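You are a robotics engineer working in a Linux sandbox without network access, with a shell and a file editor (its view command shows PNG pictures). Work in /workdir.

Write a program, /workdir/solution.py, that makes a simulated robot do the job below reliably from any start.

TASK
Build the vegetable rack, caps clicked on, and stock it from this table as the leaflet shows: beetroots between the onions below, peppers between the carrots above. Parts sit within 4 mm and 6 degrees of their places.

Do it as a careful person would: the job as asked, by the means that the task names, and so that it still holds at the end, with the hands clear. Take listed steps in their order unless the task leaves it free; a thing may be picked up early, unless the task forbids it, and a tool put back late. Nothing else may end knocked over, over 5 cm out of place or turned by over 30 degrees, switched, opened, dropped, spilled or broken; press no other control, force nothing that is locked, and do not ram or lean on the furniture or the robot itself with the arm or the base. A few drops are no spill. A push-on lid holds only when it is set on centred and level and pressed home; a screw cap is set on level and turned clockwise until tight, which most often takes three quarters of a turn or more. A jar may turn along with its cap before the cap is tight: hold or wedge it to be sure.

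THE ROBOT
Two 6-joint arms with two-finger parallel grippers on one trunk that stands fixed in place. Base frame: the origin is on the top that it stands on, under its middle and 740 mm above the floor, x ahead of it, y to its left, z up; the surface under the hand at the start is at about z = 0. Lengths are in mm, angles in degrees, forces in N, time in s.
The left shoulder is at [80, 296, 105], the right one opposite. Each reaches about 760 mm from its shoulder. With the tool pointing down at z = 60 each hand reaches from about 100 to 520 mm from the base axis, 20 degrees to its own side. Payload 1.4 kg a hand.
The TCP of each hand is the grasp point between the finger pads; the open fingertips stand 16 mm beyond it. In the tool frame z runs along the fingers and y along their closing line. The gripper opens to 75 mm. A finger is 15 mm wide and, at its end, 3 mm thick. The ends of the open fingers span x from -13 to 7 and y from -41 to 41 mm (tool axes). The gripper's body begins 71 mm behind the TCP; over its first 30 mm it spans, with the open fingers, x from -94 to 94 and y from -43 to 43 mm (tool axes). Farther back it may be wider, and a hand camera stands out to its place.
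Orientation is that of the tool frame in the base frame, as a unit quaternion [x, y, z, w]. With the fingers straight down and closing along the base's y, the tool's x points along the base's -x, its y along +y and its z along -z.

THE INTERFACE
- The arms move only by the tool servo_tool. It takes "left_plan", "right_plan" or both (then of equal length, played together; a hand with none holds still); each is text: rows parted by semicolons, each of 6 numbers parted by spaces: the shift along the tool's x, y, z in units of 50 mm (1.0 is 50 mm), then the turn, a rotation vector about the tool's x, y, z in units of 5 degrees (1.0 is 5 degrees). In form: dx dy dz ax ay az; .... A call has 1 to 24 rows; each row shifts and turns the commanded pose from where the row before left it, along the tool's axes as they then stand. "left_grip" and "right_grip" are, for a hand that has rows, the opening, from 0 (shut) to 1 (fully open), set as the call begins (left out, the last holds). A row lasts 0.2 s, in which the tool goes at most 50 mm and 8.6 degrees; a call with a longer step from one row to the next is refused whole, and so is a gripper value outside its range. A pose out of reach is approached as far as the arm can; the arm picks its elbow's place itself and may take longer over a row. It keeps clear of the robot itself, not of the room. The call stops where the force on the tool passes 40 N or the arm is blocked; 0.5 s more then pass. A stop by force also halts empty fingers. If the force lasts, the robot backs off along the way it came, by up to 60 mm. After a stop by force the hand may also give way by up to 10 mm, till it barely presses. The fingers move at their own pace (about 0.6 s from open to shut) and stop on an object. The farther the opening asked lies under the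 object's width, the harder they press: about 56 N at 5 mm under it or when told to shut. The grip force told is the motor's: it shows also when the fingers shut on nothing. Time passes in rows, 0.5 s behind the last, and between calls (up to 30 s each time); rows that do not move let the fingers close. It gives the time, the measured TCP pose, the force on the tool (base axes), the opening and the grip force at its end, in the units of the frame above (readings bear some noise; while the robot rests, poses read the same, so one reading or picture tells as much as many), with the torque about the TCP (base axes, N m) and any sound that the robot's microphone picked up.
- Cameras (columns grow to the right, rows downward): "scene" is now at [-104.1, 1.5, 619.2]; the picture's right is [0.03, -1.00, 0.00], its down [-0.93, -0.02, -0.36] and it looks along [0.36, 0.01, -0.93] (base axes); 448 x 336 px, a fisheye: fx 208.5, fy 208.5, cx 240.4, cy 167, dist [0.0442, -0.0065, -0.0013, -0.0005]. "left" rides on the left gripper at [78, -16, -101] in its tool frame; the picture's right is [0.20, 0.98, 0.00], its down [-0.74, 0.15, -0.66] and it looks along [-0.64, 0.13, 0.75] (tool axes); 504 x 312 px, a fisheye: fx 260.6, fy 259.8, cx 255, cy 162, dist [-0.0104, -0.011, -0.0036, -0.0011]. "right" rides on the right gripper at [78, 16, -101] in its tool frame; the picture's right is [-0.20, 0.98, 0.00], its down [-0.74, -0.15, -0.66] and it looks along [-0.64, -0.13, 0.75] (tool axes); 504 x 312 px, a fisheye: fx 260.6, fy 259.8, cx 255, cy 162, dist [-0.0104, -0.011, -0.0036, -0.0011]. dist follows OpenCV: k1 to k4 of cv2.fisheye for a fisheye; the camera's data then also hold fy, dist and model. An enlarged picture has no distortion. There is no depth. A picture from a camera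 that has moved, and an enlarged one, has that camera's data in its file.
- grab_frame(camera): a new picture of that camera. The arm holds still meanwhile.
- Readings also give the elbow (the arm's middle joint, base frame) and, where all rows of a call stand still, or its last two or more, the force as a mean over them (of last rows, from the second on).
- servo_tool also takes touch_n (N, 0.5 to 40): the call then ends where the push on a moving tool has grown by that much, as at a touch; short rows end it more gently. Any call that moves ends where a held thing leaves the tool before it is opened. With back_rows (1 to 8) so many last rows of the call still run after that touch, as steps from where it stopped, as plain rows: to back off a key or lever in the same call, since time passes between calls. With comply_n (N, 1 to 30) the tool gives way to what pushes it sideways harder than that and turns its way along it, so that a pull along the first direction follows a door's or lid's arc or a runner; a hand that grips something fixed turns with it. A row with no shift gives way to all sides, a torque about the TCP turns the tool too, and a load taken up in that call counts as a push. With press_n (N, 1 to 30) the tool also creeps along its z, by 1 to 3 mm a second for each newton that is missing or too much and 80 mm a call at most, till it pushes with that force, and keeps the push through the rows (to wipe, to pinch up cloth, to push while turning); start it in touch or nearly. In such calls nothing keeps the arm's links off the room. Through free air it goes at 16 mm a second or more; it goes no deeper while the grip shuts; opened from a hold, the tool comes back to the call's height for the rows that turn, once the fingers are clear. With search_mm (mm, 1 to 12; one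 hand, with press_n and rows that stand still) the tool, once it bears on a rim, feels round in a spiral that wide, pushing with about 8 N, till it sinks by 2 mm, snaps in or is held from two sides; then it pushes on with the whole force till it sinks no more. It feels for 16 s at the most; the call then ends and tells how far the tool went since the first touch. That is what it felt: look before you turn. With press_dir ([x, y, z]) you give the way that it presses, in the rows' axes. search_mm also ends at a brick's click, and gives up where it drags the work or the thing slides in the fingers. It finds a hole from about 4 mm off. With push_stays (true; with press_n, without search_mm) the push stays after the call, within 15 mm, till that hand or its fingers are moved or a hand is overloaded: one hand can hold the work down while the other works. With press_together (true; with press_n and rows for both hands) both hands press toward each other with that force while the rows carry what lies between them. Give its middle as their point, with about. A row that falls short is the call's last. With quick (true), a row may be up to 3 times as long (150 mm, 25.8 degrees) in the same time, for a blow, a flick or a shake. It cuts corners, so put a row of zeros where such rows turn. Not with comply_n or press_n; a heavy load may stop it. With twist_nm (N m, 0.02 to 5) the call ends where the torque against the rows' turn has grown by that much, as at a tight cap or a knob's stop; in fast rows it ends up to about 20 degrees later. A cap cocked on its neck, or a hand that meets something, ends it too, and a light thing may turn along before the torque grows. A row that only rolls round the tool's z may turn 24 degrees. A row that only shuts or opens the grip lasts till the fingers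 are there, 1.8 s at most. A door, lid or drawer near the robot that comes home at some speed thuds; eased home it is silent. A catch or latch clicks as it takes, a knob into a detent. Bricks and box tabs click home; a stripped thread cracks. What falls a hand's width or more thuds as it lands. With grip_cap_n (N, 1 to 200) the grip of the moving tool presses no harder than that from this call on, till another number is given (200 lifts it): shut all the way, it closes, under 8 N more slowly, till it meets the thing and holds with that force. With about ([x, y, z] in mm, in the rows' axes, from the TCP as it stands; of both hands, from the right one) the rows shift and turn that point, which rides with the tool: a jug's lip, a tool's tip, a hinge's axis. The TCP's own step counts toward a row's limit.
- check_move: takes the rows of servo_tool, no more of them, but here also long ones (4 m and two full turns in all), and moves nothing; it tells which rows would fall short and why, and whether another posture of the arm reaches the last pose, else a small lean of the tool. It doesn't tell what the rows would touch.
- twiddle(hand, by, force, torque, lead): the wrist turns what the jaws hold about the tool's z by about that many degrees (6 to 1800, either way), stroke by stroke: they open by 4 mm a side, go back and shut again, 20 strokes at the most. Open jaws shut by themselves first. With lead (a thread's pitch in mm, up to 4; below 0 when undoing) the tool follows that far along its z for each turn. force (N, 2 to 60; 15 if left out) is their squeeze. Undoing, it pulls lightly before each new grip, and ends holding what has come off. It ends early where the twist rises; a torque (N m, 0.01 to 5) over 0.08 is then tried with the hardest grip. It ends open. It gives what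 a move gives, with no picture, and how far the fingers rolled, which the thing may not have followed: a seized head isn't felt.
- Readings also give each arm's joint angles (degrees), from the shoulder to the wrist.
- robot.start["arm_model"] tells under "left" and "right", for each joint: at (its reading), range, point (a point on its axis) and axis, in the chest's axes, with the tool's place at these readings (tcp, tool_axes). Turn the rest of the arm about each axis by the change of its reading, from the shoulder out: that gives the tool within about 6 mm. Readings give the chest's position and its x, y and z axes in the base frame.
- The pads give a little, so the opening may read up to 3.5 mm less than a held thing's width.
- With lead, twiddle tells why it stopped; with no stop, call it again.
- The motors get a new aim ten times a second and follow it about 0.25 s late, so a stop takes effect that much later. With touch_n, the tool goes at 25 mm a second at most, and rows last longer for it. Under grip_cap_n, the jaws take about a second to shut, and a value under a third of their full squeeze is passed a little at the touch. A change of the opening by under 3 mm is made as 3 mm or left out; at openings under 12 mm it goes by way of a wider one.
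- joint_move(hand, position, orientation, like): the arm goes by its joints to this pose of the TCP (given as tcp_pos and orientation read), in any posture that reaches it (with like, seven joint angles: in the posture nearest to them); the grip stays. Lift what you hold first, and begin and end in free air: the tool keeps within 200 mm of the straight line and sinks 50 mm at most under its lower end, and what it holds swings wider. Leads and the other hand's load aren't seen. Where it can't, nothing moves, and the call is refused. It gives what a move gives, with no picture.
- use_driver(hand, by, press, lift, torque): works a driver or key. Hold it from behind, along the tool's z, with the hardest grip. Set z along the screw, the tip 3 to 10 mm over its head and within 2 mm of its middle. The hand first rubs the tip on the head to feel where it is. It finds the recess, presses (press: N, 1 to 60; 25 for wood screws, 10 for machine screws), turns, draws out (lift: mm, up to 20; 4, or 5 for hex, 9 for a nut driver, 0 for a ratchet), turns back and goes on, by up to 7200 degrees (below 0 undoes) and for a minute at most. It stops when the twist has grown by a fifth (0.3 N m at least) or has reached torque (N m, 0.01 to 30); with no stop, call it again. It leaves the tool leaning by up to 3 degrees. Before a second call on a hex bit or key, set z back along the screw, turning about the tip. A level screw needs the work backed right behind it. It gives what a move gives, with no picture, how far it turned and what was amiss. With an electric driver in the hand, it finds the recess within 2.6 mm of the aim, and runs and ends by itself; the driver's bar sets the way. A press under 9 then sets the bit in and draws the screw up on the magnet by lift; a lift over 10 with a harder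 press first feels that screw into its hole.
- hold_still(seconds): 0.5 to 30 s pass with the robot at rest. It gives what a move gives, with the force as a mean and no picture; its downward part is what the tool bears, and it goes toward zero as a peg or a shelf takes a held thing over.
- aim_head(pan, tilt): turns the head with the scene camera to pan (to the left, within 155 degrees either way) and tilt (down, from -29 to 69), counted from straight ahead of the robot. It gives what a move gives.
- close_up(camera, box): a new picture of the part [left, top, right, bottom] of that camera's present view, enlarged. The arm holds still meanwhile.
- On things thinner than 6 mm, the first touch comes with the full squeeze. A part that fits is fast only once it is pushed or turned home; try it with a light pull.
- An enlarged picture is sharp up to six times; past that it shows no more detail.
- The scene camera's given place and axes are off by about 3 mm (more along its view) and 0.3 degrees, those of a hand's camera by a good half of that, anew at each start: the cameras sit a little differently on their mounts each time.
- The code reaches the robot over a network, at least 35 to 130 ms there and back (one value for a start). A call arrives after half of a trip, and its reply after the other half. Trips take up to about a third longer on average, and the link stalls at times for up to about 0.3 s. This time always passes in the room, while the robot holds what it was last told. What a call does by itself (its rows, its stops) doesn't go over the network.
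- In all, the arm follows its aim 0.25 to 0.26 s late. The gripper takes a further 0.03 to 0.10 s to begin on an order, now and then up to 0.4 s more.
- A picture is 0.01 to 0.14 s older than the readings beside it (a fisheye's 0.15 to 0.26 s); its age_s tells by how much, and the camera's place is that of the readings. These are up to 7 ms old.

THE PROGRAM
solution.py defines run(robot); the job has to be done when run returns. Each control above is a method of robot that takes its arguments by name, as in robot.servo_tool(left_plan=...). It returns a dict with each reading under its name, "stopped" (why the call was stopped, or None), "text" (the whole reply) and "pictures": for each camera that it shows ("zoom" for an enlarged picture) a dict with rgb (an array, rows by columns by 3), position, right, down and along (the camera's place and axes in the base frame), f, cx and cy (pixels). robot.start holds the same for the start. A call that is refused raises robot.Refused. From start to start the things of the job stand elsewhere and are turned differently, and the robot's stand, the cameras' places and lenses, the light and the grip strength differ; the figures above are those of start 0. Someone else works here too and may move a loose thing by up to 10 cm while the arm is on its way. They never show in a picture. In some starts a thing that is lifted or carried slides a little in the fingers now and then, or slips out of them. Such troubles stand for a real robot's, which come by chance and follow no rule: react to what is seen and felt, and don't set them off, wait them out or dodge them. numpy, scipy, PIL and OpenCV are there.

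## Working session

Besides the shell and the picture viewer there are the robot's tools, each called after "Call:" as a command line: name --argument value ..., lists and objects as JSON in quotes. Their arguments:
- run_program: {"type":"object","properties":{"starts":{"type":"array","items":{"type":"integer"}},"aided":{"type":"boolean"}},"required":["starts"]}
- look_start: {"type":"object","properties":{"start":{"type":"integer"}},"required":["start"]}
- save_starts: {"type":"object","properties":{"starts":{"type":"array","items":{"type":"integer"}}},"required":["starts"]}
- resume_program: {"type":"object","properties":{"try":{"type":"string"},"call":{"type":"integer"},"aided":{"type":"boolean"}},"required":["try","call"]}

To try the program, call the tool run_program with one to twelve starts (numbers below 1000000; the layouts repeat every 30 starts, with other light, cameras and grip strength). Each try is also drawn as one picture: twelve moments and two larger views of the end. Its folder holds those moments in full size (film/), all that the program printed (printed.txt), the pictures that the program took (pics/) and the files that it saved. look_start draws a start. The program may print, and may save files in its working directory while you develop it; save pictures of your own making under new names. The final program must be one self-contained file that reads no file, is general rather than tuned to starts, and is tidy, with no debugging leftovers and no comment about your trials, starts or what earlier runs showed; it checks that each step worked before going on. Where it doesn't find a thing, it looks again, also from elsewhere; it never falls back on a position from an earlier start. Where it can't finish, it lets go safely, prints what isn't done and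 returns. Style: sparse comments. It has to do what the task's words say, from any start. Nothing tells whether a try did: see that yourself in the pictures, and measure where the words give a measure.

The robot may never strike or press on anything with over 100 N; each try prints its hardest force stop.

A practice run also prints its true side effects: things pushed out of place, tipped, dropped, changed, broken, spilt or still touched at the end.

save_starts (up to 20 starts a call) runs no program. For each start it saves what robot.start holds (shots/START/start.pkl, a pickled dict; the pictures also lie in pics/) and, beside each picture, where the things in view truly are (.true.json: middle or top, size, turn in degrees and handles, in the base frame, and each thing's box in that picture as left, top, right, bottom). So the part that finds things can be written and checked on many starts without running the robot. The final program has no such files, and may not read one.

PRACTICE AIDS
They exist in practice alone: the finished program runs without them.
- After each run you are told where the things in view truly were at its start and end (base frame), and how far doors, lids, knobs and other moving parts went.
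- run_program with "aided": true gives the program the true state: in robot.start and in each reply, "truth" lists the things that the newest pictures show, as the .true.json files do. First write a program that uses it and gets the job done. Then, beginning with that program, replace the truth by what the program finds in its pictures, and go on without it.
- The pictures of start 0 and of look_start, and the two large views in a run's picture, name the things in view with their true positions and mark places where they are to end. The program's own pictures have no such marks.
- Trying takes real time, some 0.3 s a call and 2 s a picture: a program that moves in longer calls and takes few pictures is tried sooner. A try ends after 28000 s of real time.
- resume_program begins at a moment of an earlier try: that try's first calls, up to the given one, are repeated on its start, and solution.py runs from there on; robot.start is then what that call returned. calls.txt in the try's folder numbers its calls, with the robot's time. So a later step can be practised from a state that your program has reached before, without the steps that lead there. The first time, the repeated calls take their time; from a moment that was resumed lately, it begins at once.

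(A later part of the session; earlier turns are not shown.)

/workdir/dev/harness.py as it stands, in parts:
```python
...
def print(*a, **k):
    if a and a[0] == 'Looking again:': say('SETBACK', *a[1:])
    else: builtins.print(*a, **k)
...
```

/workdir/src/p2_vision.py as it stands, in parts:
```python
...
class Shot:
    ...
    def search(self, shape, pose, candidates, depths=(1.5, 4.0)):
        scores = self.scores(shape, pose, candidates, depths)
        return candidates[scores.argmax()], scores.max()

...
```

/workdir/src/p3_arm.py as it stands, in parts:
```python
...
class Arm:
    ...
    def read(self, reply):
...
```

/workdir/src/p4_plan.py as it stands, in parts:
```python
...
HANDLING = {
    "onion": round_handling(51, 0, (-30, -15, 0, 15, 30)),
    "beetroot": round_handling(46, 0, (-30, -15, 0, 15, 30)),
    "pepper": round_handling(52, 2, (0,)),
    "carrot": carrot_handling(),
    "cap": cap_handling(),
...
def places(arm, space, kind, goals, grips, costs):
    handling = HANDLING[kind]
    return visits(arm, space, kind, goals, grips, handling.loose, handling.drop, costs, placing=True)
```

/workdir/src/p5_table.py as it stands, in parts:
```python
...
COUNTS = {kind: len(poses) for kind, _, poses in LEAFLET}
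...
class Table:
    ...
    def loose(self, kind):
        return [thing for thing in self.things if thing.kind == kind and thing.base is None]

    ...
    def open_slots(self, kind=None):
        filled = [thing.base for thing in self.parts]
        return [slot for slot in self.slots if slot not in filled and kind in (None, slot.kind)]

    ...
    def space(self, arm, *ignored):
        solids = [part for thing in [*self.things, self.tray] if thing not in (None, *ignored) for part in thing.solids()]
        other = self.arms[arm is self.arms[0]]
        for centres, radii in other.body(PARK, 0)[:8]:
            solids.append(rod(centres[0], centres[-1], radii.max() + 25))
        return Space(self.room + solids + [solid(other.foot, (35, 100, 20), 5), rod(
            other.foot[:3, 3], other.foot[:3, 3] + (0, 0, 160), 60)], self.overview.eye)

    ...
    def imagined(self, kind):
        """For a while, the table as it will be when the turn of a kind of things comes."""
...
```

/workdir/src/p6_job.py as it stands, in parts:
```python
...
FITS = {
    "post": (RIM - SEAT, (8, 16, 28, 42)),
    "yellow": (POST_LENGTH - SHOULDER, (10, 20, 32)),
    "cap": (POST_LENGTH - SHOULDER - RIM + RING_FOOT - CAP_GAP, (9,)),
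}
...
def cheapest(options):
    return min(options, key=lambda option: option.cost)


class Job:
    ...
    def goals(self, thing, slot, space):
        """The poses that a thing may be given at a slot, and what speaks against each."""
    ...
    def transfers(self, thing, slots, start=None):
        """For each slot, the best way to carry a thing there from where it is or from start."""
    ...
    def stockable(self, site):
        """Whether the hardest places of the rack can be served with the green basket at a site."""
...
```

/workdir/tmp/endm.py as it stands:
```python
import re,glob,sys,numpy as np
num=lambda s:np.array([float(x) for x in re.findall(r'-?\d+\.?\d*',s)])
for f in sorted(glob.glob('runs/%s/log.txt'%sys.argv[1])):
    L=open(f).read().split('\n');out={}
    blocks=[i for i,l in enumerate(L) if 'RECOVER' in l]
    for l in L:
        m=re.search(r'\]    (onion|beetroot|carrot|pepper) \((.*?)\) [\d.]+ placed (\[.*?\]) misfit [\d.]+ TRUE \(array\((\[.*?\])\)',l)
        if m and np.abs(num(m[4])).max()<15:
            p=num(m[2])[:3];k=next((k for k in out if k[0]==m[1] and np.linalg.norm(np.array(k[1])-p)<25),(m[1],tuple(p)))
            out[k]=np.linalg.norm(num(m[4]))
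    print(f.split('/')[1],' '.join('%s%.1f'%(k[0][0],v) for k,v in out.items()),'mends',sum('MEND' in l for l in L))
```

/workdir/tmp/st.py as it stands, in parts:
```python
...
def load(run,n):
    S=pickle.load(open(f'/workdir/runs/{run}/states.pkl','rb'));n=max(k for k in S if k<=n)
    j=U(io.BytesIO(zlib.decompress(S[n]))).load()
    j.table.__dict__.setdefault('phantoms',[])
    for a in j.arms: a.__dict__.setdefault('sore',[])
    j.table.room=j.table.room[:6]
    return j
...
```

View /workdir/runs/026_start144/film.png

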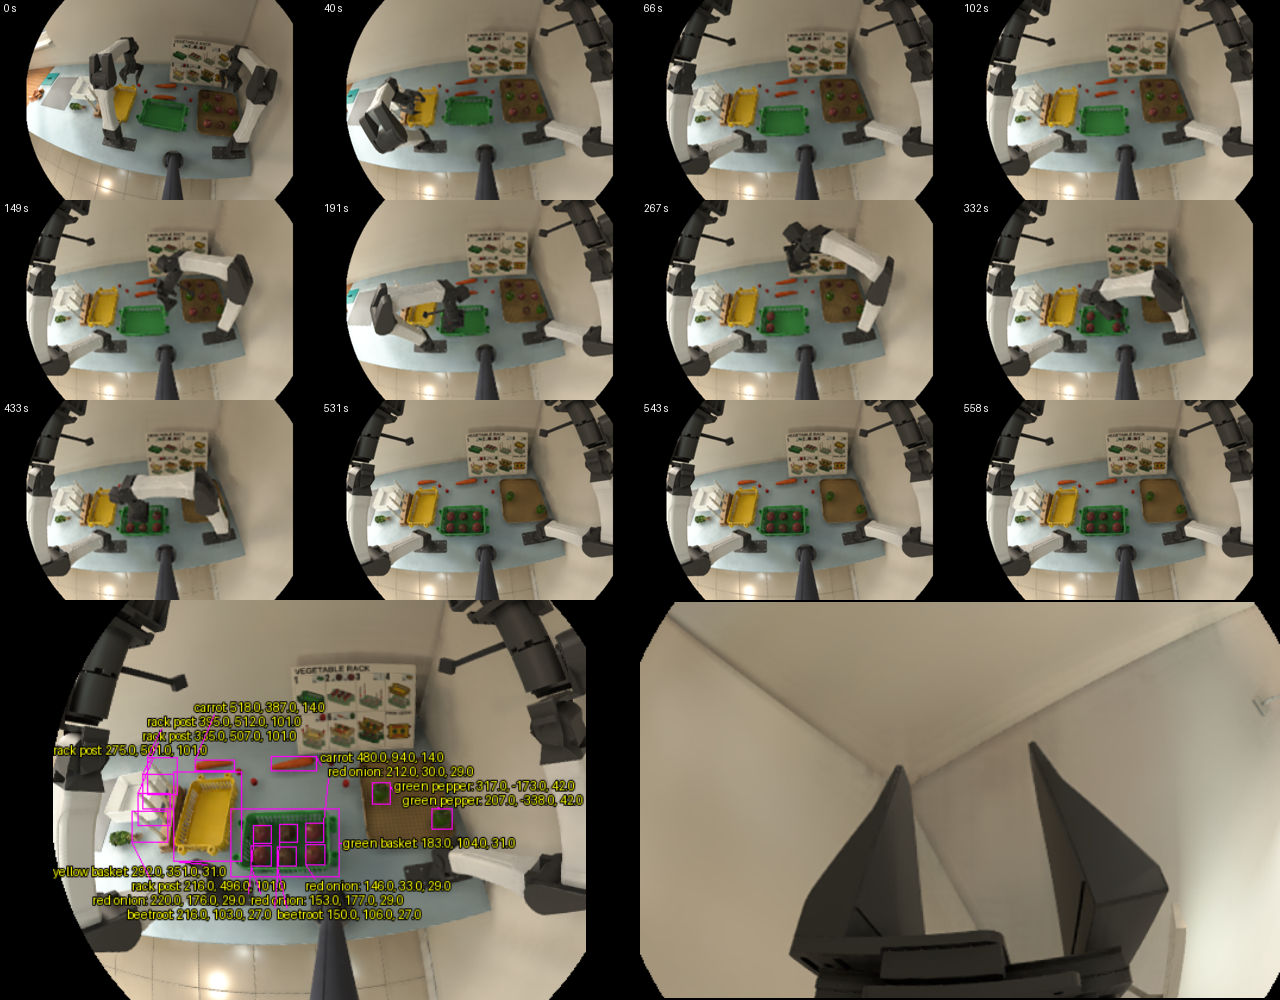

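```bash
cd /workdir; python3 tmp/endm.py '026_*'; cat > tmp/a.py <<'E'
exec(open('tmp/st.py').read())
import time
j=load('026_start144',97);T=j.table
for a in j.arms: print(len(a.views))
j=load('026_start144',109);T=j.table
for a in j.arms: a.held=None
print('stockable',j.stockable(T.green.pose))
for kind in COUNTS:
    with T.imagined(kind):
        for slot in T.open_slots(kind):
            c=[]
            for arm in j.arms:
                sp=T.space(arm,*T.loose(kind));g,e=j.goals(None,slot,sp)
                c.append(cheapest(places(arm,sp,kind,g,HANDLING[kind].grips,e)).cost)
            print(kind,slot.place,np.array(c),[round(j.transfers(t,[slot])[0].cost,1) for t in T.loose(kind)] if kind in FITS else '')
E
OMP_NUM_THREADS=1 python3 tmp/a.py
```

```text
026_start117 o0.6 o2.0 o0.8 o1.4 b1.4 b1.8 c2.2 c1.4 p0.6 p0.5 mends 3
026_start118 o1.6 o1.1 o2.1 o1.1 b0.3 b1.2 c1.9 c2.2 p0.9 p1.3 mends 4
026_start119 o2.5 o1.4 o1.7 o2.2 b1.4 b1.9 c4.0 c1.9 p0.9 p0.9 mends 11
026_start121 o1.5 o2.0 o0.5 o1.6 b0.8 b1.3 c2.5 c1.2 p1.6 p3.1 mends 4
026_start122 o1.1 o2.5 o2.3 o2.1 b1.1 b0.9 c2.0 c1.2 p0.7 p1.6 mends 4
026_start126 o2.0 o0.3 o0.3 o2.0 b0.6 b1.2 c0.5 c1.0 p2.2 p2.1 mends 3
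026_start128 o2.5 o1.1 o1.6 o1.8 b1.7 b0.7 c1.5 c0.5 p0.9 p1.2 mends 7
026_start130 o1.7 o2.5 o0.8 o1.2 b0.6 b0.9 c1.7 c1.4 p2.5 p1.6 mends 5
026_start136 o0.4 o1.2 o2.4 o3.2 b0.4 b1.2 c2.3 c1.3 p2.5 p2.0 mends 4
026_start143 o2.5 o0.4 o0.9 o2.6 b1.2 b1.1 c1.8 c1.6 p0.5 p1.5 mends 7
026_start144 o1.7 o1.1 o1.3 o0.8 b0.9 b1.2 mends 0
026_start146 o1.4 o1.4 o1.4 o1.4 b2.0 b2.0 c1.1 c1.0 p1.0 p2.2 mends 10
3
0Traceback (most recent call last):
  File "/workdir/tmp/a.py", line 7, in <module>
    print('stockable',j.stockable(T.green.pose))
                      ~~~~~~~~~~~^^^^^^^^^^^^^^
  File "<string>", line 215, in stockable
  File "<string>", line 215, in <genexpr>
  File "<string>", line 215, in <genexpr>
  File "<string>", line 207, in served
  File "<string>", line 95, in space
  File "<string>", line 162, in eye
AttributeError: 'Shot' object has no attribute 'pose'
```

```bash
cd /workdir; sed -i "s/^for a in j.arms: a.held=None/for a in j.arms: a.held=None\noverview('026_start144',j)/" tmp/a.py; OMP_NUM_THREADS=1 python3 tmp/a.py; grep -h "MEND\|NUDGE\|PLACED carrot\|insist" runs/026_start119/log.txt | cut -c1-200
```

```text
3
0
stockable True
onion [213.8  29.7  29.1] [1.2 0.7] 
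onion [145.8  33.2  29.1] [0.6 0.7] 
onion [221.1 175.5  29.2] [0.5 1.3] 
onion [153.2 179.   29.2] [0.7 1.2] 
beetroot [217.4 102.6  27.2] [0.1 0. ] 
beetroot [149.5 106.1  27.2] [0.  0.1] 
post [227.1 -24.5  12.1] [0. 0.] [np.float64(0.0), np.float64(0.0), np.float64(0.0), np.float64(0.0)]
post [127.2 -19.5  12.1] [0.1 0.5] [np.float64(0.1), np.float64(0.1), np.float64(0.1), np.float64(0.1)]
post [239.8 228.2  12.2] [0.  0.9] [np.float64(0.0), np.float64(0.0), np.float64(0.0), np.float64(0.0)]
post [139.9 233.2  12.2] [inf  1.] [inf, inf, inf, inf]
yellow [183.5 104.3 126.9] [0.6 0.2] [np.float64(2.3)]
cap [227.  -24.6 190.3] [3.1 2.9] [np.float64(6.0), np.float64(6.0), np.float64(6.3), np.float64(6.3)]
cap [127.2 -19.5 190.3] [2.9 2.9] [np.float64(5.9), np.float64(5.9), np.float64(6.1), np.float64(6.1)]
cap [239.8 228.1 190.4] [3.  5.6] [np.float64(12.5), np.float64(12.8), np.float64(6.5), np.float64(6.5)]
cap [139.9 233.1 190.4] [inf 3.5] [np.float64(7.9), np.float64(8.1), inf, np.float64(9.2)]
carrot [233.4 101.8 144.9] [1.9 2.5] 
carrot [133.5 106.8 144.9] [5.1 4.5] 
pepper [181.2  60.4 168.9] [0. 0.] 
pepper [185.7 148.2 168.9] [0.  0.3] 
[194 304s] MEND onion [ 1.5 -1.8  0. ] misfit 0.59 0 TRUE (array([ 2.5, -1.2,  0. ]), 136.0, 16)
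[230 347s] MEND onion [-0.6 -2.9  0. ] misfit 0.73 1 TRUE (array([ 0.4, -2. ,  0. ]), 140.0, 16)
[403 608s] PLACED carrot (161.3 388.6 14.0 h166.2 t90.0) local LOOSE misfit -1.00 TRUE ([161.0, 389.0, 14.0], array([-0.3,  0.4, -0. ]), -90.0, 9)
[822 1201s] PLACED carrot (233.9 46.0 144.4 h44.9 t90.0) local [ -0.1 -21.    1.8] misfit 5.28 TRUE (array([  0. , -20.9,   0. ]), 94.0, 9)
[833 1209s] MEND carrot [ -0.1 -21.5  -0.6] misfit 5.37 0 TRUE (array([  0. , -20.9,   0. ]), 94.0, 9)
[833 1209s] NUDGE [ -0.1 -21.5  -0.6] right cost 2.5 pitch 65
[848 1240s]    insist err [ 0.5  0.1  2.9  0.5 -0.6 -0.2] F [ 0.2 -1.5 -0.5]
[880 1292s] PLACED carrot (313.0 51.3 144.9 h-84.8 t89.8) local [ 0.2 -1.6  1.9] misfit 0.63 TRUE (array([-1. , -0.3,  2.5]), 96.0, 9)
[893 1300s] MEND carrot [ 0.3 -2.9 -0.5] misfit 0.73 1 TRUE (array([-1. , -2.9,  0.3]), 93.0, 9)
[916 1337s] PLACED carrot (210.8 44.9 144.7 h-80.4 t90.0) local [-0.1  2.1  2.1] misfit 0.74 TRUE (array([-1. ,  1.9,  2.6]), 94.0, 9)
[930 1345s] MEND carrot [-0.1  1.5  2.7] misfit 0.77 2 TRUE (array([-1. ,  1.9,  2.6]), 94.0, 9)
[930 1345s] MEND carrot [-0.1  1.5  2.7] misfit 0.77 3 TRUE (array([-1. ,  1.9,  2.6]), 94.0, 9)
[930 1345s] MEND carrot [ 0.1 -0.6  2.2] misfit 0.58 0 TRUE (array([-1. ,  0.7,  2.6]), 95.0, 9)
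[952 1381s] PLACED carrot (310.9 49.6 144.9 h42.8 t90.0) local [0.1 1.7 0.1] misfit 0.43 TRUE (array([-1. ,  1. , -2.4]), 93.0, 9)
[965 1390s] MEND carrot [-0.1  2.4  2.6] misfit 0.88 4 TRUE (array([0. , 2.9, 2.7]), 94.0, 9)
[965 1390s] MEND carrot [-0.1  2.4  2.6] misfit 0.88 5 TRUE (array([0. , 2.9, 2.7]), 94.0, 9)
[965 1390s] MEND carrot [-0.1  0.5 -2.8] misfit 0.70 1 TRUE (array([-1. ,  1. , -2.4]), 93.0, 9)
[987 1425s] PLACED carrot (312.8 51.0 144.8 h-92.0 t90.0) local [ 0.  -0.2  1.3] misfit 0.33 TRUE (array([ 0. , -1. , -1.6]), 94.0, 9)
[1064 1532s] MEND pepper [ 4.4 -1.1  0.1] misfit 1.14 0 TRUE (array([ 3.8, -1.2,  0. ]), 124.0, 3)
```

```bash
cd /workdir; cat > tmp/car.py <<'E'
import re,glob,sys,numpy as np
num=lambda s:np.array([float(x) for x in re.findall(r'-?\d+\.?\d*',s)])
for f in sorted(glob.glob('runs/%s/log.txt'%sys.argv[1])):
    L=open(f).read().split('\n');out=[]
    for l in L:
        if 'TAKE' in l and ' carrot' in l and ' slot ' in l: out.append('\n   T%s p%s'%(l.split()[3][0],re.search(r'pitch (\S+)',l)[1]))
        m=re.search(r'PLACED carrot \((.*?)\) local (\[.*?\]) misfit [\d.]+ TRUE \(array\((\[.*?\])\)',l)
        if m: out.append('x%.0f P(%.1f %.1f|%.1f %.1f)'%(num(m[1])[0],*num(m[2])[1:],*num(m[3])[1:]))
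        if 'NUDGE' in l: out.append('\n   N')
        m=re.search(r'\]    carrot \((.*?)\) [\d.]+ placed (\[.*?\]) misfit [\d.]+ TRUE \(array\((\[.*?\])\)',l)
        if m and np.abs(num(m[3])).max()<45: out.append('[x%.0f %.1f %.1f|%.1f %.1f]'%(num(m[1])[0],*num(m[2])[1:],*num(m[3])[1:]))
    print(f.split('/')[1],' '.join(out))
E
python3 tmp/car.py '026_*' | cut -c1-220
```

```text
026_start117 
   Tr p68 x224 P(-18.0 -2.4|-18.0 1.4) [x223 -18.1 1.7|-18.0 1.4] 
   N 
   Tr p73 
   Tr p73 x305 P(-0.4 0.3|0.9 -1.1) [x206 0.2 -1.5|1.5 -1.6] [x305 0.3 -0.5|0.9 -1.1] [x206 0.4 -1.6|1.5 -1.6] [x305 0.3 -0.6|0.9 -1.1]
026_start118 
   Tl p62 x180 P(0.6 2.3|0.4 -1.6) 
   Tr p73 x281 P(-3.7 -0.3|-2.0 -0.8) [x182 -0.1 -1.2|0.6 -2.5] [x280 -1.4 0.2|-2.0 -0.8] [x182 0.1 -1.3|0.4 -1.6] [x282 -2.3 -1.2|-2.0 -0.8] [x182 0.1 -1.2|0.4 -1.6] [x282 -2.3 -1.2|-2.0 -0.8] [x182 0.0 -1.2|0.4 -1.6] [
026_start119 
   Tl p68 x234 P(-21.0 1.8|-20.9 0.0) [x235 -21.5 -0.6|-20.9 0.0] 
   N 
   Tr p71 x313 P(-1.6 1.9|-0.3 2.5) [x216 -2.9 -0.5|-2.9 0.3] [x314 -1.3 2.9|-0.3 2.5] 
   Tr p49 x211 P(2.1 2.1|1.9 2.6) [x210 1.5 2.7|1.9 2.6] [x312 -0.6 2.2|0.7 2.6] 
   Tl p71 x311 P(1.7 0.1|1.0 -2.4) [x210 2.4 2.6|2.9 2.7] [x312 0.5 -2.8|1.0 -2.4] 
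   Tl p67 x313 P(-0.2 1.3|-1.0 -1.6) [x210 2.6 2.4|2.9 2.7] [x314 -1.6 -1.6|-1.0 -1.6] [x210 2.5 2.3|2.9 2.7] [x314 -1.6 -1.6|-1.0 -1.6] [x210 2.6 2.5|2.9 2.7] [x314 -1.6 -1.1|-1.0 -1.6]
026_start121 
   Tr p66 x209 P(-29.6 -1.4|-29.5 2.2) [x210 -30.2 1.2|-29.5 2.2] 
   Tr p56 x180 P(-0.1 1.2|-0.2 2.1) 
   Tl p71 x278 P(0.3 0.7|-0.6 -1.0) [x181 -1.3 1.5|-1.2 2.2] [x279 -1.0 -1.3|-0.6 -1.0] [x181 -0.9 1.5|-0.4 1.1] [x280 -1.1 -1.7|0.4 -1.1] [x181 -1.2 1.8|-0.2 2.1] [x280 -1.2 -1.7|0.4 -1.1] [x181 -0.7 1.3|-1.2 2.2] [x280
026_start122 
   Tr p66 x241 P(-39.9 -0.9|-38.9 -2.4) [x240 -38.7 -1.2|-38.9 -2.4] 
   N 
   Tr p73 x303 P(-2.3 2.0|-1.1 0.3) [x204 -2.5 -0.5|-1.9 -0.5] [x303 -1.2 1.9|-1.1 0.3] 
   Tr p72 x303 P(-1.6 -0.1|-1.0 -0.7) [x204 -2.5 -0.4|-1.9 -0.5] [x303 -1.7 -0.4|-1.0 -0.7] [x204 -2.3 -0.2|-1.9 -0.5] [x302 -1.0 -0.1|-1.0 -0.7]
026_start126 
   Tl p68 x235 P(-20.9 -0.5|-20.1 -3.1) [x235 -21.1 -3.3|-20.1 -3.1] 
   Tr p56 x213 P(1.4 1.8|0.2 0.5) 
   Tl p71 x314 P(-2.0 1.8|-1.2 -0.4) [x214 -0.2 0.7|0.2 0.5] [x315 -1.9 -1.4|-1.2 -0.4] 
   Tl p71 x313 P(0.5 3.1|0.9 0.4) [x215 -0.2 0.8|0.2 0.5] [x314 -0.1 -0.2|0.9 0.4] [x215 -0.2 0.7|0.2 0.5] [x315 -0.6 -0.2|0.9 0.4] [x215 -0.2 0.7|0.2 0.5] [x314 -0.4 -0.2|0.9 0.4]
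026_start128 
   Tr p73 x260 P(-39.3 0.3|-39.0 0.5) [x259 -38.1 0.4|-39.0 0.5] 
   N 
   Tr p73 x321 P(-2.0 2.3|-0.6 1.0) [x224 -2.4 -0.9|-1.5 -0.3] [x320 -0.0 2.7|-0.6 1.0] 
   Tr p73 x322 P(-1.5 -0.9|-0.3 -1.0) [x224 -2.5 -0.8|-1.5 -0.3] [x320 -0.3 -0.0|-0.3 -1.0] [x224 -2.2 -0.5|-1.5 -0.3] [x322 -1.9 -0.9|-0.5 -0.0] [x224 -2.3 -0.6|-1.5 -0.3] [x322 -1.2 -1.4|-0.5 -0.0] [x224 -2.2 -0.5|-1.5
026_start130 
   Tr p71 x263 P(-39.0 1.9|-40.0 -0.1) [x264 -40.3 0.0|-40.0 -0.1] 
   N 
   Tr p73 x324 P(-1.5 -1.6|-1.3 -0.6) [x225 -2.1 0.1|-0.9 -1.1] [x326 -3.0 -0.6|-1.3 -0.6] 
   Tr p73 x325 P(-2.0 2.3|-1.2 0.4) [x225 -2.1 0.3|-0.9 -1.1] [x326 -3.5 0.8|-1.2 0.4] 
   Tr p73 x323 P(0.0 2.2|1.8 1.0) [x226 -2.1 -0.2|-0.7 -0.1] [x323 0.2 0.2|1.8 1.0] [x225 -1.8 -0.1|-0.7 -0.1] [x322 0.8 0.7|1.8 1.0] [x225 -1.9 0.2|-1.8 -1.0] [x322 0.9 0.6|0.7 0.1] [x225 -1.7 -0.2|-1.7 -0.0] [x322 1.4 
026_start136 
   Tr p60 x230 P(-21.7 0.8|-21.4 5.0) [x230 -21.9 4.5|-21.4 5.0] 
   N 
   Tr p73 x309 P(-1.3 1.1|-0.2 -0.3) [x210 -1.2 0.5|-1.8 1.0] [x310 -0.8 -0.7|-0.2 -0.3] [x210 -1.7 0.5|-1.8 1.0] [x309 -0.7 -0.3|-0.2 -0.3] [x211 -1.6 0.6|-1.8 1.0] [x309 -0.6 -0.3|-1.2 -0.4]
026_start143 
   Tr p75 x216 P(19.1 0.2|19.6 1.3) [x217 18.9 1.7|19.6 1.3] 
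   Tl p73 x216 P(-0.3 -1.3|-0.4 0.7) 
   Tr p82 x211 P(-0.7 5.0|0.1 1.2) [x219 -0.2 0.6|-0.5 1.7] [x208 0.3 1.4|0.1 1.2] [x219 -0.5 1.4|-0.5 1.7] [x208 0.5 1.5|0.1 1.2] [x219 -0.5 1.2|-0.5 1.7] [x208 0.4 1.4|0.1 1.2]
026_start144 
026_start146 
   Tl p44 x225 P(-27.0 -3.8|-26.0 -2.6) [x226 -27.9 -2.8|-26.0 -1.6] 
   N 
   Tr p73 x299 P(-1.2 -4.0|-1.0 -0.9) [x199 -1.0 -0.8|0.0 -1.1] [x301 -3.0 -1.8|-1.0 -0.9] [x201 -2.0 -2.8|0.0 -1.1] [x301 -2.7 5.9|-1.0 0.1]
```

```bash
cd /workdir; grep -v "   learn\|   route" runs/026_start122/log.txt | awk -F'[][ ]' '$2>=565 && $2<=700' | grep -v "\]    \(onion\|beetroot\|cap\|carrot\|pepper\|post\|room\|tray\|holder\|fit [obcp]\)" | cut -c1-200 | head -90
```

```text
[575 932s]    green (250.6 -342.8 0.0 h93.2 t0.0) 1.00
[575 932s]    yellow (318.0 -83.9 -0.0 h176.9 t0.1) 1.00
[575 932s] SNAP 575
[575 932s] TAKE right yellow (318.0 -83.9 -0.0 h176.9 t0.1) -> (250.6 -342.8 126.7 h93.2 t0.0) slot cost 2.4 4.3 pitch 55 55 [ 21  30  86  53  56 -61] [-51 -14 107  69  60 -48]
[578 946s]    fit yellow cam504 m0.83 (318.2 -84.4 -0.0 h176.7 t0.1) moved [ 0.1 -0.6 -0.   0.  -0.  -0.2] sd [1.  1.1 0.1 0.  0.  0.2]
[578 946s]    recheck yellow (318.2 -84.4 -0.0 h176.7 t0.1) ([319.0, -85.0, 31.0], array([ 0.8, -0.6,  0. ]), 177.0, 0)
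[579 948s]    slide z69 err [-0.3  0.2  1.7  0.1 -0.   0.1] F [ 0.5 -1.4  1.6] open 34.6
[580 950s]    slide z50 err [ 0.   0.4  2.1  0.4 -0.   0.1] F [ 0.2 -1.2  0.8] open 34.6
[580 950s]    settle err [ 0.   0.4  2.1  0.4 -0.   0.1] F [ 0.2 -1.2  0.8]
[582 952s]    fingers 0 -> 3.0 60.1
[583 955s]    slide z91 err [-0.1 -0.8 -3.3 -0.2  0.5 -0.2] F [ 0.2 -0.4 -4.7] open 3.0 part [-0.5 -0.7 -2.3]
[583 955s] SNAP 583
[584 960s] STOPPED stopped in row 3 (right hand): the held thing left the tool; the commanded pose is now the measured one
[584 960s] SETBACK stopped in row 3 (right hand): the held thing left the tool; the commanded pose is now the measured one
[584 960s] SNAP 584
[584 960s] RECOVER
[590 971s]    fit green cam448 m0.88 (250.6 -342.9 0.0 h93.3 t0.0) moved [ 0. -0. -0.  0. -0.  0.] sd [0.4 0.4 0.1 0.  0.  0.1]
[605 971s]    green (250.6 -342.9 0.0 h93.3 t0.0) 1.00
[605 971s] SNAP 605
[614 995s]    fit green cam448 m0.92 (250.7 -342.9 0.0 h93.3 t0.0) moved [ 0.1 -0.  -0.  -0.  -0.   0. ] sd [0.4 0.4 0.1 0.  0.  0.1]
[616 995s]    fit yellow cam504 m0.01 (251.3 -336.1 173.6 h93.2 t2.2) moved [-3.1 -0.3  0.2  0.1 -0.6  0.2] sd [2.6 0.9 1.7 0.8 1.5 0.9]
[616 995s]    fit green cam504 m0.00 (250.7 -342.9 0.0 h93.3 t0.0) moved [0. 0. 0. 0. 0. 0.] sd [1.1 1.4 0.7 0.2 0.2 0.2]
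[617 995s]    fit yellow cam448 m0.00 (254.3 -335.8 173.5 h93.0 t2.0) moved [0. 0. 0. 0. 0. 0.] sd [4.9 1.7 2.3 0.9 2.5 1.1]
[617 995s]    gauge (254.3 -335.8 173.5 h93.0 t2.0) grip moved [ 0.1 -0.  -0.  -0.  -0.  -0. ] TRUE ([312.0, -87.0, 31.0], array([  57.8,  249.9, -173.4]), 174.0, 0) (array([ 0.3, -0.1, -0. ]),)
[620 1000s]    settle err [ 0.3 -0.3 -1.   0.3  0.2 -0.1] F [-0.5  1.8 -3.6] part [ 0.4 -0.1 -0.5]
[621 1000s]    fit yellow cam504 m0.01 (241.3 -344.1 162.3 h94.1 t0.7) moved [-9.7 -1.2 -0.5 -0.1  0.4  1. ] sd [2.7 0.9 1.7 0.7 2.  0.9]
[621 1000s]    fit green cam504 m0.00 (250.7 -342.9 0.0 h93.3 t0.0) moved [0. 0. 0. 0. 0. 0.] sd [1.1 1.4 0.7 0.2 0.2 0.2]
[622 1000s]    fit yellow cam448 m0.00 (250.9 -342.9 162.8 h93.1 t0.3) moved [0. 0. 0. 0. 0. 0.] sd [4.9 1.7 2.3 0.9 2.5 1.1]
[622 1000s]    gauge (250.9 -342.9 162.8 h93.1 t0.3) grip moved [ 0.5  0.4 -0.2 -0.1 -0.1 -0. ] TRUE ([312.0, -87.0, 31.0], array([  60.9,  256. , -162.8]), 174.0, 0) (array([ 0.3, -0.1, -0. ]),)
[622 1000s]    settle err [ 0.2 -0.3 -1.   0.3  0.2 -0.1] F [-0.5  1.8 -3.6] part [ 0.3 -0.1 -0.5]
[622 1000s]    from [ 0.3 -0.1 36.   0.3  0.2 -0.1]
[623 1003s]    slide z200 err [ 0.7  0.7  0.7  0.2 -0.3  0.2] F [ 2.  -1.4  3. ] open 0.0 part [0.6 0.8 1. ]
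[624 1005s]    slide z190 err [ 0.2  0.7  1.3 -0.3 -0.5 -0.1] F [ 0.3 -2.2  1.6] open 0.0 part [0.7 0.4 0.7]
[625 1008s]    slide z178 err [ 0.8 -0.4  0.4  0.  -0.3 -0.1] F [ 0.6 -1.1  2.3] open 0.0 part [ 1.2 -0.4  0.4]
[626 1008s]    fit yellow cam504 m0.01 (233.0 -346.6 128.0 h94.6 t3.3) moved [-18.4  -3.    1.1  -1.    3.4   1.4] sd [2.6 0.7 0.7 0.4 1.5 1. ]
[626 1008s]    fit green cam504 m0.00 (250.7 -342.9 0.0 h93.3 t0.0) moved [0. 0. 0. 0. 0. 0.] sd [1.  1.3 0.7 0.2 0.2 0.2]
[627 1008s]    fit yellow cam448 m0.00 (251.3 -343.6 126.9 h93.2 t0.2) moved [0. 0. 0. 0. 0. 0.] sd [4.9 1.6 2.3 0.9 2.5 1.1]
[627 1008s]    gauge (251.3 -343.6 126.9 h93.2 t0.2) grip moved [ 0.2  0.3 -0.3 -0.1 -0.1  0. ] TRUE ([312.0, -87.0, 31.0], array([  60.8,  256.6, -126.9]), 174.0, 0) (array([ 0.3, -0.1, -0. ]),)
[627 1008s] LOWERED True [ 0.6 -0.7  0.2  0.1 -0.2 -0.1]
[629 1010s]    fingers 20.5 -> 20.1 0.1
[630 1013s]    slide z243 err [ 0.4  0.2 -0.8 -0.3 -0.1  0. ] F [-0.3  2.5 -4.5] open 20.1
[631 1013s]    fit yellow cam448 m0.00 (250.7 -342.9 126.7 h93.3 t0.0) moved [0. 0. 0. 0. 0. 0.] sd [1.5 1.5 1.5 1.  1.  1. ]
[632 1013s]    fit yellow cam504 m0.02 (250.4 -342.9 126.3 h94.0 t0.5) moved [-0.3 -0.  -0.4 -0.4  0.4  0.7] sd [1.3 1.3 1.3 0.8 0.8 0.7]
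[632 1013s] SETBACK the yellow doesn't sit right
[632 1013s] SNAP 632
[632 1013s] RECOVER
[636 1021s]    fit green cam448 m0.88 (250.5 -342.8 0.0 h93.3 t0.0) moved [-0.2  0.1  0.  -0.   0.  -0. ] sd [0.4 0.4 0.1 0.  0.  0.1]
[637 1021s]    fit yellow cam448 m0.00 (251.2 -342.6 126.7 h93.3 t0.0) moved [ 0.5  0.3  0.  -0.   0.   0.1] sd [2.6 3.7 0.1 0.  0.  1.7]
[638 1021s]    fit yellow cam448 m0.93 (311.0 -85.8 -0.0 h173.7 t0.0) moved [-0.3 -1.1 -0.   0.  -0.   0.3] sd [0.5 0.4 0.1 0.  0.  0.1]
[654 1021s]    green (250.5 -342.8 0.0 h93.3 t0.0) 1.00
[654 1021s]    yellow (311.0 -85.8 -0.0 h173.7 t0.0) 1.00
[654 1021s] SNAP 654
[654 1021s] TAKE right yellow (311.0 -85.8 -0.0 h173.7 t0.0) -> (250.5 -342.7 126.7 h93.3 t0.0) slot cost 2.0 4.6 pitch 64 64 [ 59 -11 133  33  84 -24] [ 26 -23 112  70 104  19]
[657 1037s]    fit yellow cam504 m0.87 (310.1 -84.2 -0.0 h173.8 t0.0) moved [-0.9  1.6 -0.   0.  -0.   0.1] sd [1.  1.2 0.1 0.  0.  0.2]
[657 1037s]    recheck yellow (310.1 -84.2 -0.0 h173.8 t0.0) ([312.0, -87.0, 31.0], array([ 1.9, -2.8,  0. ]), 174.0, 0)
[658 1040s]    slide z71 err [-0.9 -0.2 -1.1 -0.5 -0.1  0.2] F [ 0.6 -0.4  1.8] open 33.8
[659 1042s]    slide z50 err [-0.7 -0.5 -1.9 -0.4  0.2 -0.1] F [ 0.6 -0.3  1.9] open 33.8
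[659 1042s]    settle err [-0.7 -0.5 -1.9 -0.4  0.2 -0.1] F [ 0.6 -0.3  1.9]
[661 1044s]    fingers 0 -> 3.0 60.7
[662 1046s]    slide z88 err [ 0.6 -0.3 -1.1  0.   0.1 -0. ] F [-0.2  0.7 -4.3] open 3.0 part [ 0.5 -0.3 -1.3]
[662 1046s] SNAP 662
[673 1065s]    fit green cam448 m0.87 (250.6 -342.9 0.0 h93.3 t0.0) moved [ 0.1 -0.1 -0.   0.  -0.   0. ] sd [0.4 0.4 0.1 0.  0.  0.1]
[675 1065s]    fit yellow cam504 m0.93 (251.2 -341.2 169.7 h93.7 t1.0) moved [ 0.7  0.8 -0.7  0.8 -0.4  0.1] sd [0.7 0.5 0.6 0.1 0.2 0.1]
[675 1065s]    fit green cam504 m0.00 (250.6 -342.9 0.0 h93.3 t0.0) moved [0. 0. 0. 0. 0. 0.] sd [1.2 1.1 0.7 0.2 0.2 0.2]
[676 1065s]    fit yellow cam448 m0.95 (251.4 -341.5 169.1 h93.6 t0.8) moved [ 0.2 -0.3 -0.5 -0.1  0.1 -0.1] sd [0.5 0.5 0.5 0.1 0.2 0.1]
[676 1065s]    gauge (251.4 -341.5 169.1 h93.6 t0.8) grip moved [ 0.8  0.5 -1.2  0.7 -0.3  0.1] TRUE ([251.0, -342.0, 200.0], array([-0.2, -0.1, -0.1]), 94.0, 1) (array([ 0.4, -0.1, -0. ]),)
[679 1070s]    settle err [-0.3 -0.1  0.1 -0.1 -0.  -0. ] F [-0.6 -0.5 -3.3] part [-0.4 -0.2  0.2]
[680 1070s]    fit yellow cam504 m0.92 (249.7 -342.8 163.7 h93.3 t0.1) moved [ 0.3  0.8 -1.   0.9 -0.3  0.1] sd [0.7 0.5 0.6 0.1 0.2 0.1]
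[680 1070s]    fit green cam504 m0.00 (250.6 -342.9 0.0 h93.3 t0.0) moved [0. 0. 0. 0. 0. 0.] sd [1.2 1.1 0.7 0.2 0.2 0.2]
[681 1070s]    fit yellow cam448 m0.85 (250.2 -342.7 162.8 h93.2 t0.1) moved [ 0.5  0.1 -0.9 -0.1  0.1 -0.1] sd [0.5 0.5 0.5 0.2 0.2 0.1]
[681 1070s]    gauge (250.2 -342.7 162.8 h93.2 t0.1) grip moved [ 1.3  0.9 -1.7  0.7 -0.3  0.1] TRUE ([250.0, -342.0, 194.0], array([-0.3,  0.7,  0.2]), 93.0, 0) (array([ 0.4, -0.1, -0. ]),)
[681 1070s]    settle err [-0.2  0.1 -0.4  0.   0.1 -0.1] F [-0.6 -0.5 -3.3] part [-0.4  0.1 -0.4]
[681 1070s]    from [-0.4  0.1 36.1  0.   0.1 -0.1]
[682 1073s]    slide z197 err [-0.8  0.1  1.   0.1 -0.3  0. ] F [2.  0.7 0.5] open 3.0 part [-0.5  0.1  0.9]
[683 1075s]    slide z187 err [-0.1  0.   1.   0.1 -0.3 -0.1] F [1.2 1.  1.6] open 3.0 part [-0.   0.1  0.7]
[684 1078s]    slide z175 err [-0.4 -1.   0.7 -0.2 -0.2 -0.1] F [2.2 2.2 1.5] open 3.0 part [-0.4 -1.2  1.1]
[685 1078s]    fit yellow cam504 m0.84 (249.1 -344.3 128.4 h93.1 t0.3) moved [ 0.2  0.6 -0.6  0.7 -0.3  0. ] sd [0.7 0.5 0.6 0.1 0.2 0.1]
[685 1078s]    fit green cam504 m0.43 (251.3 -343.3 0.4 h93.3 t0.1) moved [ 0.7 -0.4  0.4 -0.1 -0.1  0. ] sd [0.6 0.5 0.5 0.1 0.2 0.2]
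[686 1078s]    fit yellow cam448 m0.90 (249.2 -343.8 127.8 h93.2 t0.3) moved [ 0.1  0.5 -0.5  0.  -0.   0.1] sd [0.5 0.4 0.5 0.2 0.2 0.1]
[686 1078s]    gauge (249.2 -343.8 127.8 h93.2 t0.3) grip moved [ 1.   1.1 -1.3  0.7 -0.4  0.2] TRUE ([250.0, -344.0, 159.0], array([ 0.9, -0.3,  0.2]), 93.0, 0) (array([ 0.4, -0.1, -0. ]),)
[686 1078s] LOWERED True [-1.4 -1.   1.1 -0.2 -0.3 -0.1]
[688 1080s]    fingers 23.5 -> 23.9 0.0
[689 1083s]    slide z240 err [ 0.8  0.6 -1.1  0.1  0.2  0. ] F [-2.4 -0.5 -4.1] open 23.9
[690 1083s]    fit yellow cam448 m0.92 (251.3 -343.1 126.6 h93.2 t0.1) moved [ 0.7 -0.3 -0.1  0.   0.1 -0.1] sd [0.5 0.5 0.7 0.2 0.2 0.1]
[690 1083s] PLACED yellow (251.3 -343.1 126.6 h93.2 t0.1) local [-0.3 -0.7 -0.1] misfit 0.19 TRUE (array([-0.1, -1. , -0.7]), 93.0, 0)
[690 1083s] SNAP 690
[690 1083s] SNAP 690
[690 1083s] RECOVER
[694 1091s]    fit green cam448 m0.83 (250.5 -342.8 0.0 h93.3 t0.0) moved [-0.1  0.1  0.  -0.   0.  -0. ] sd [0.4 0.4 0.1 0.  0.  0.1]
[695 1091s]    fit yellow cam448 m0.89 (251.3 -343.2 126.5 h93.3 t0.2) moved [ 0.1 -0.2 -0.2 -0.   0.1  0. ] sd [0.6 0.5 0.6 0.2 0.3 0.1]
```

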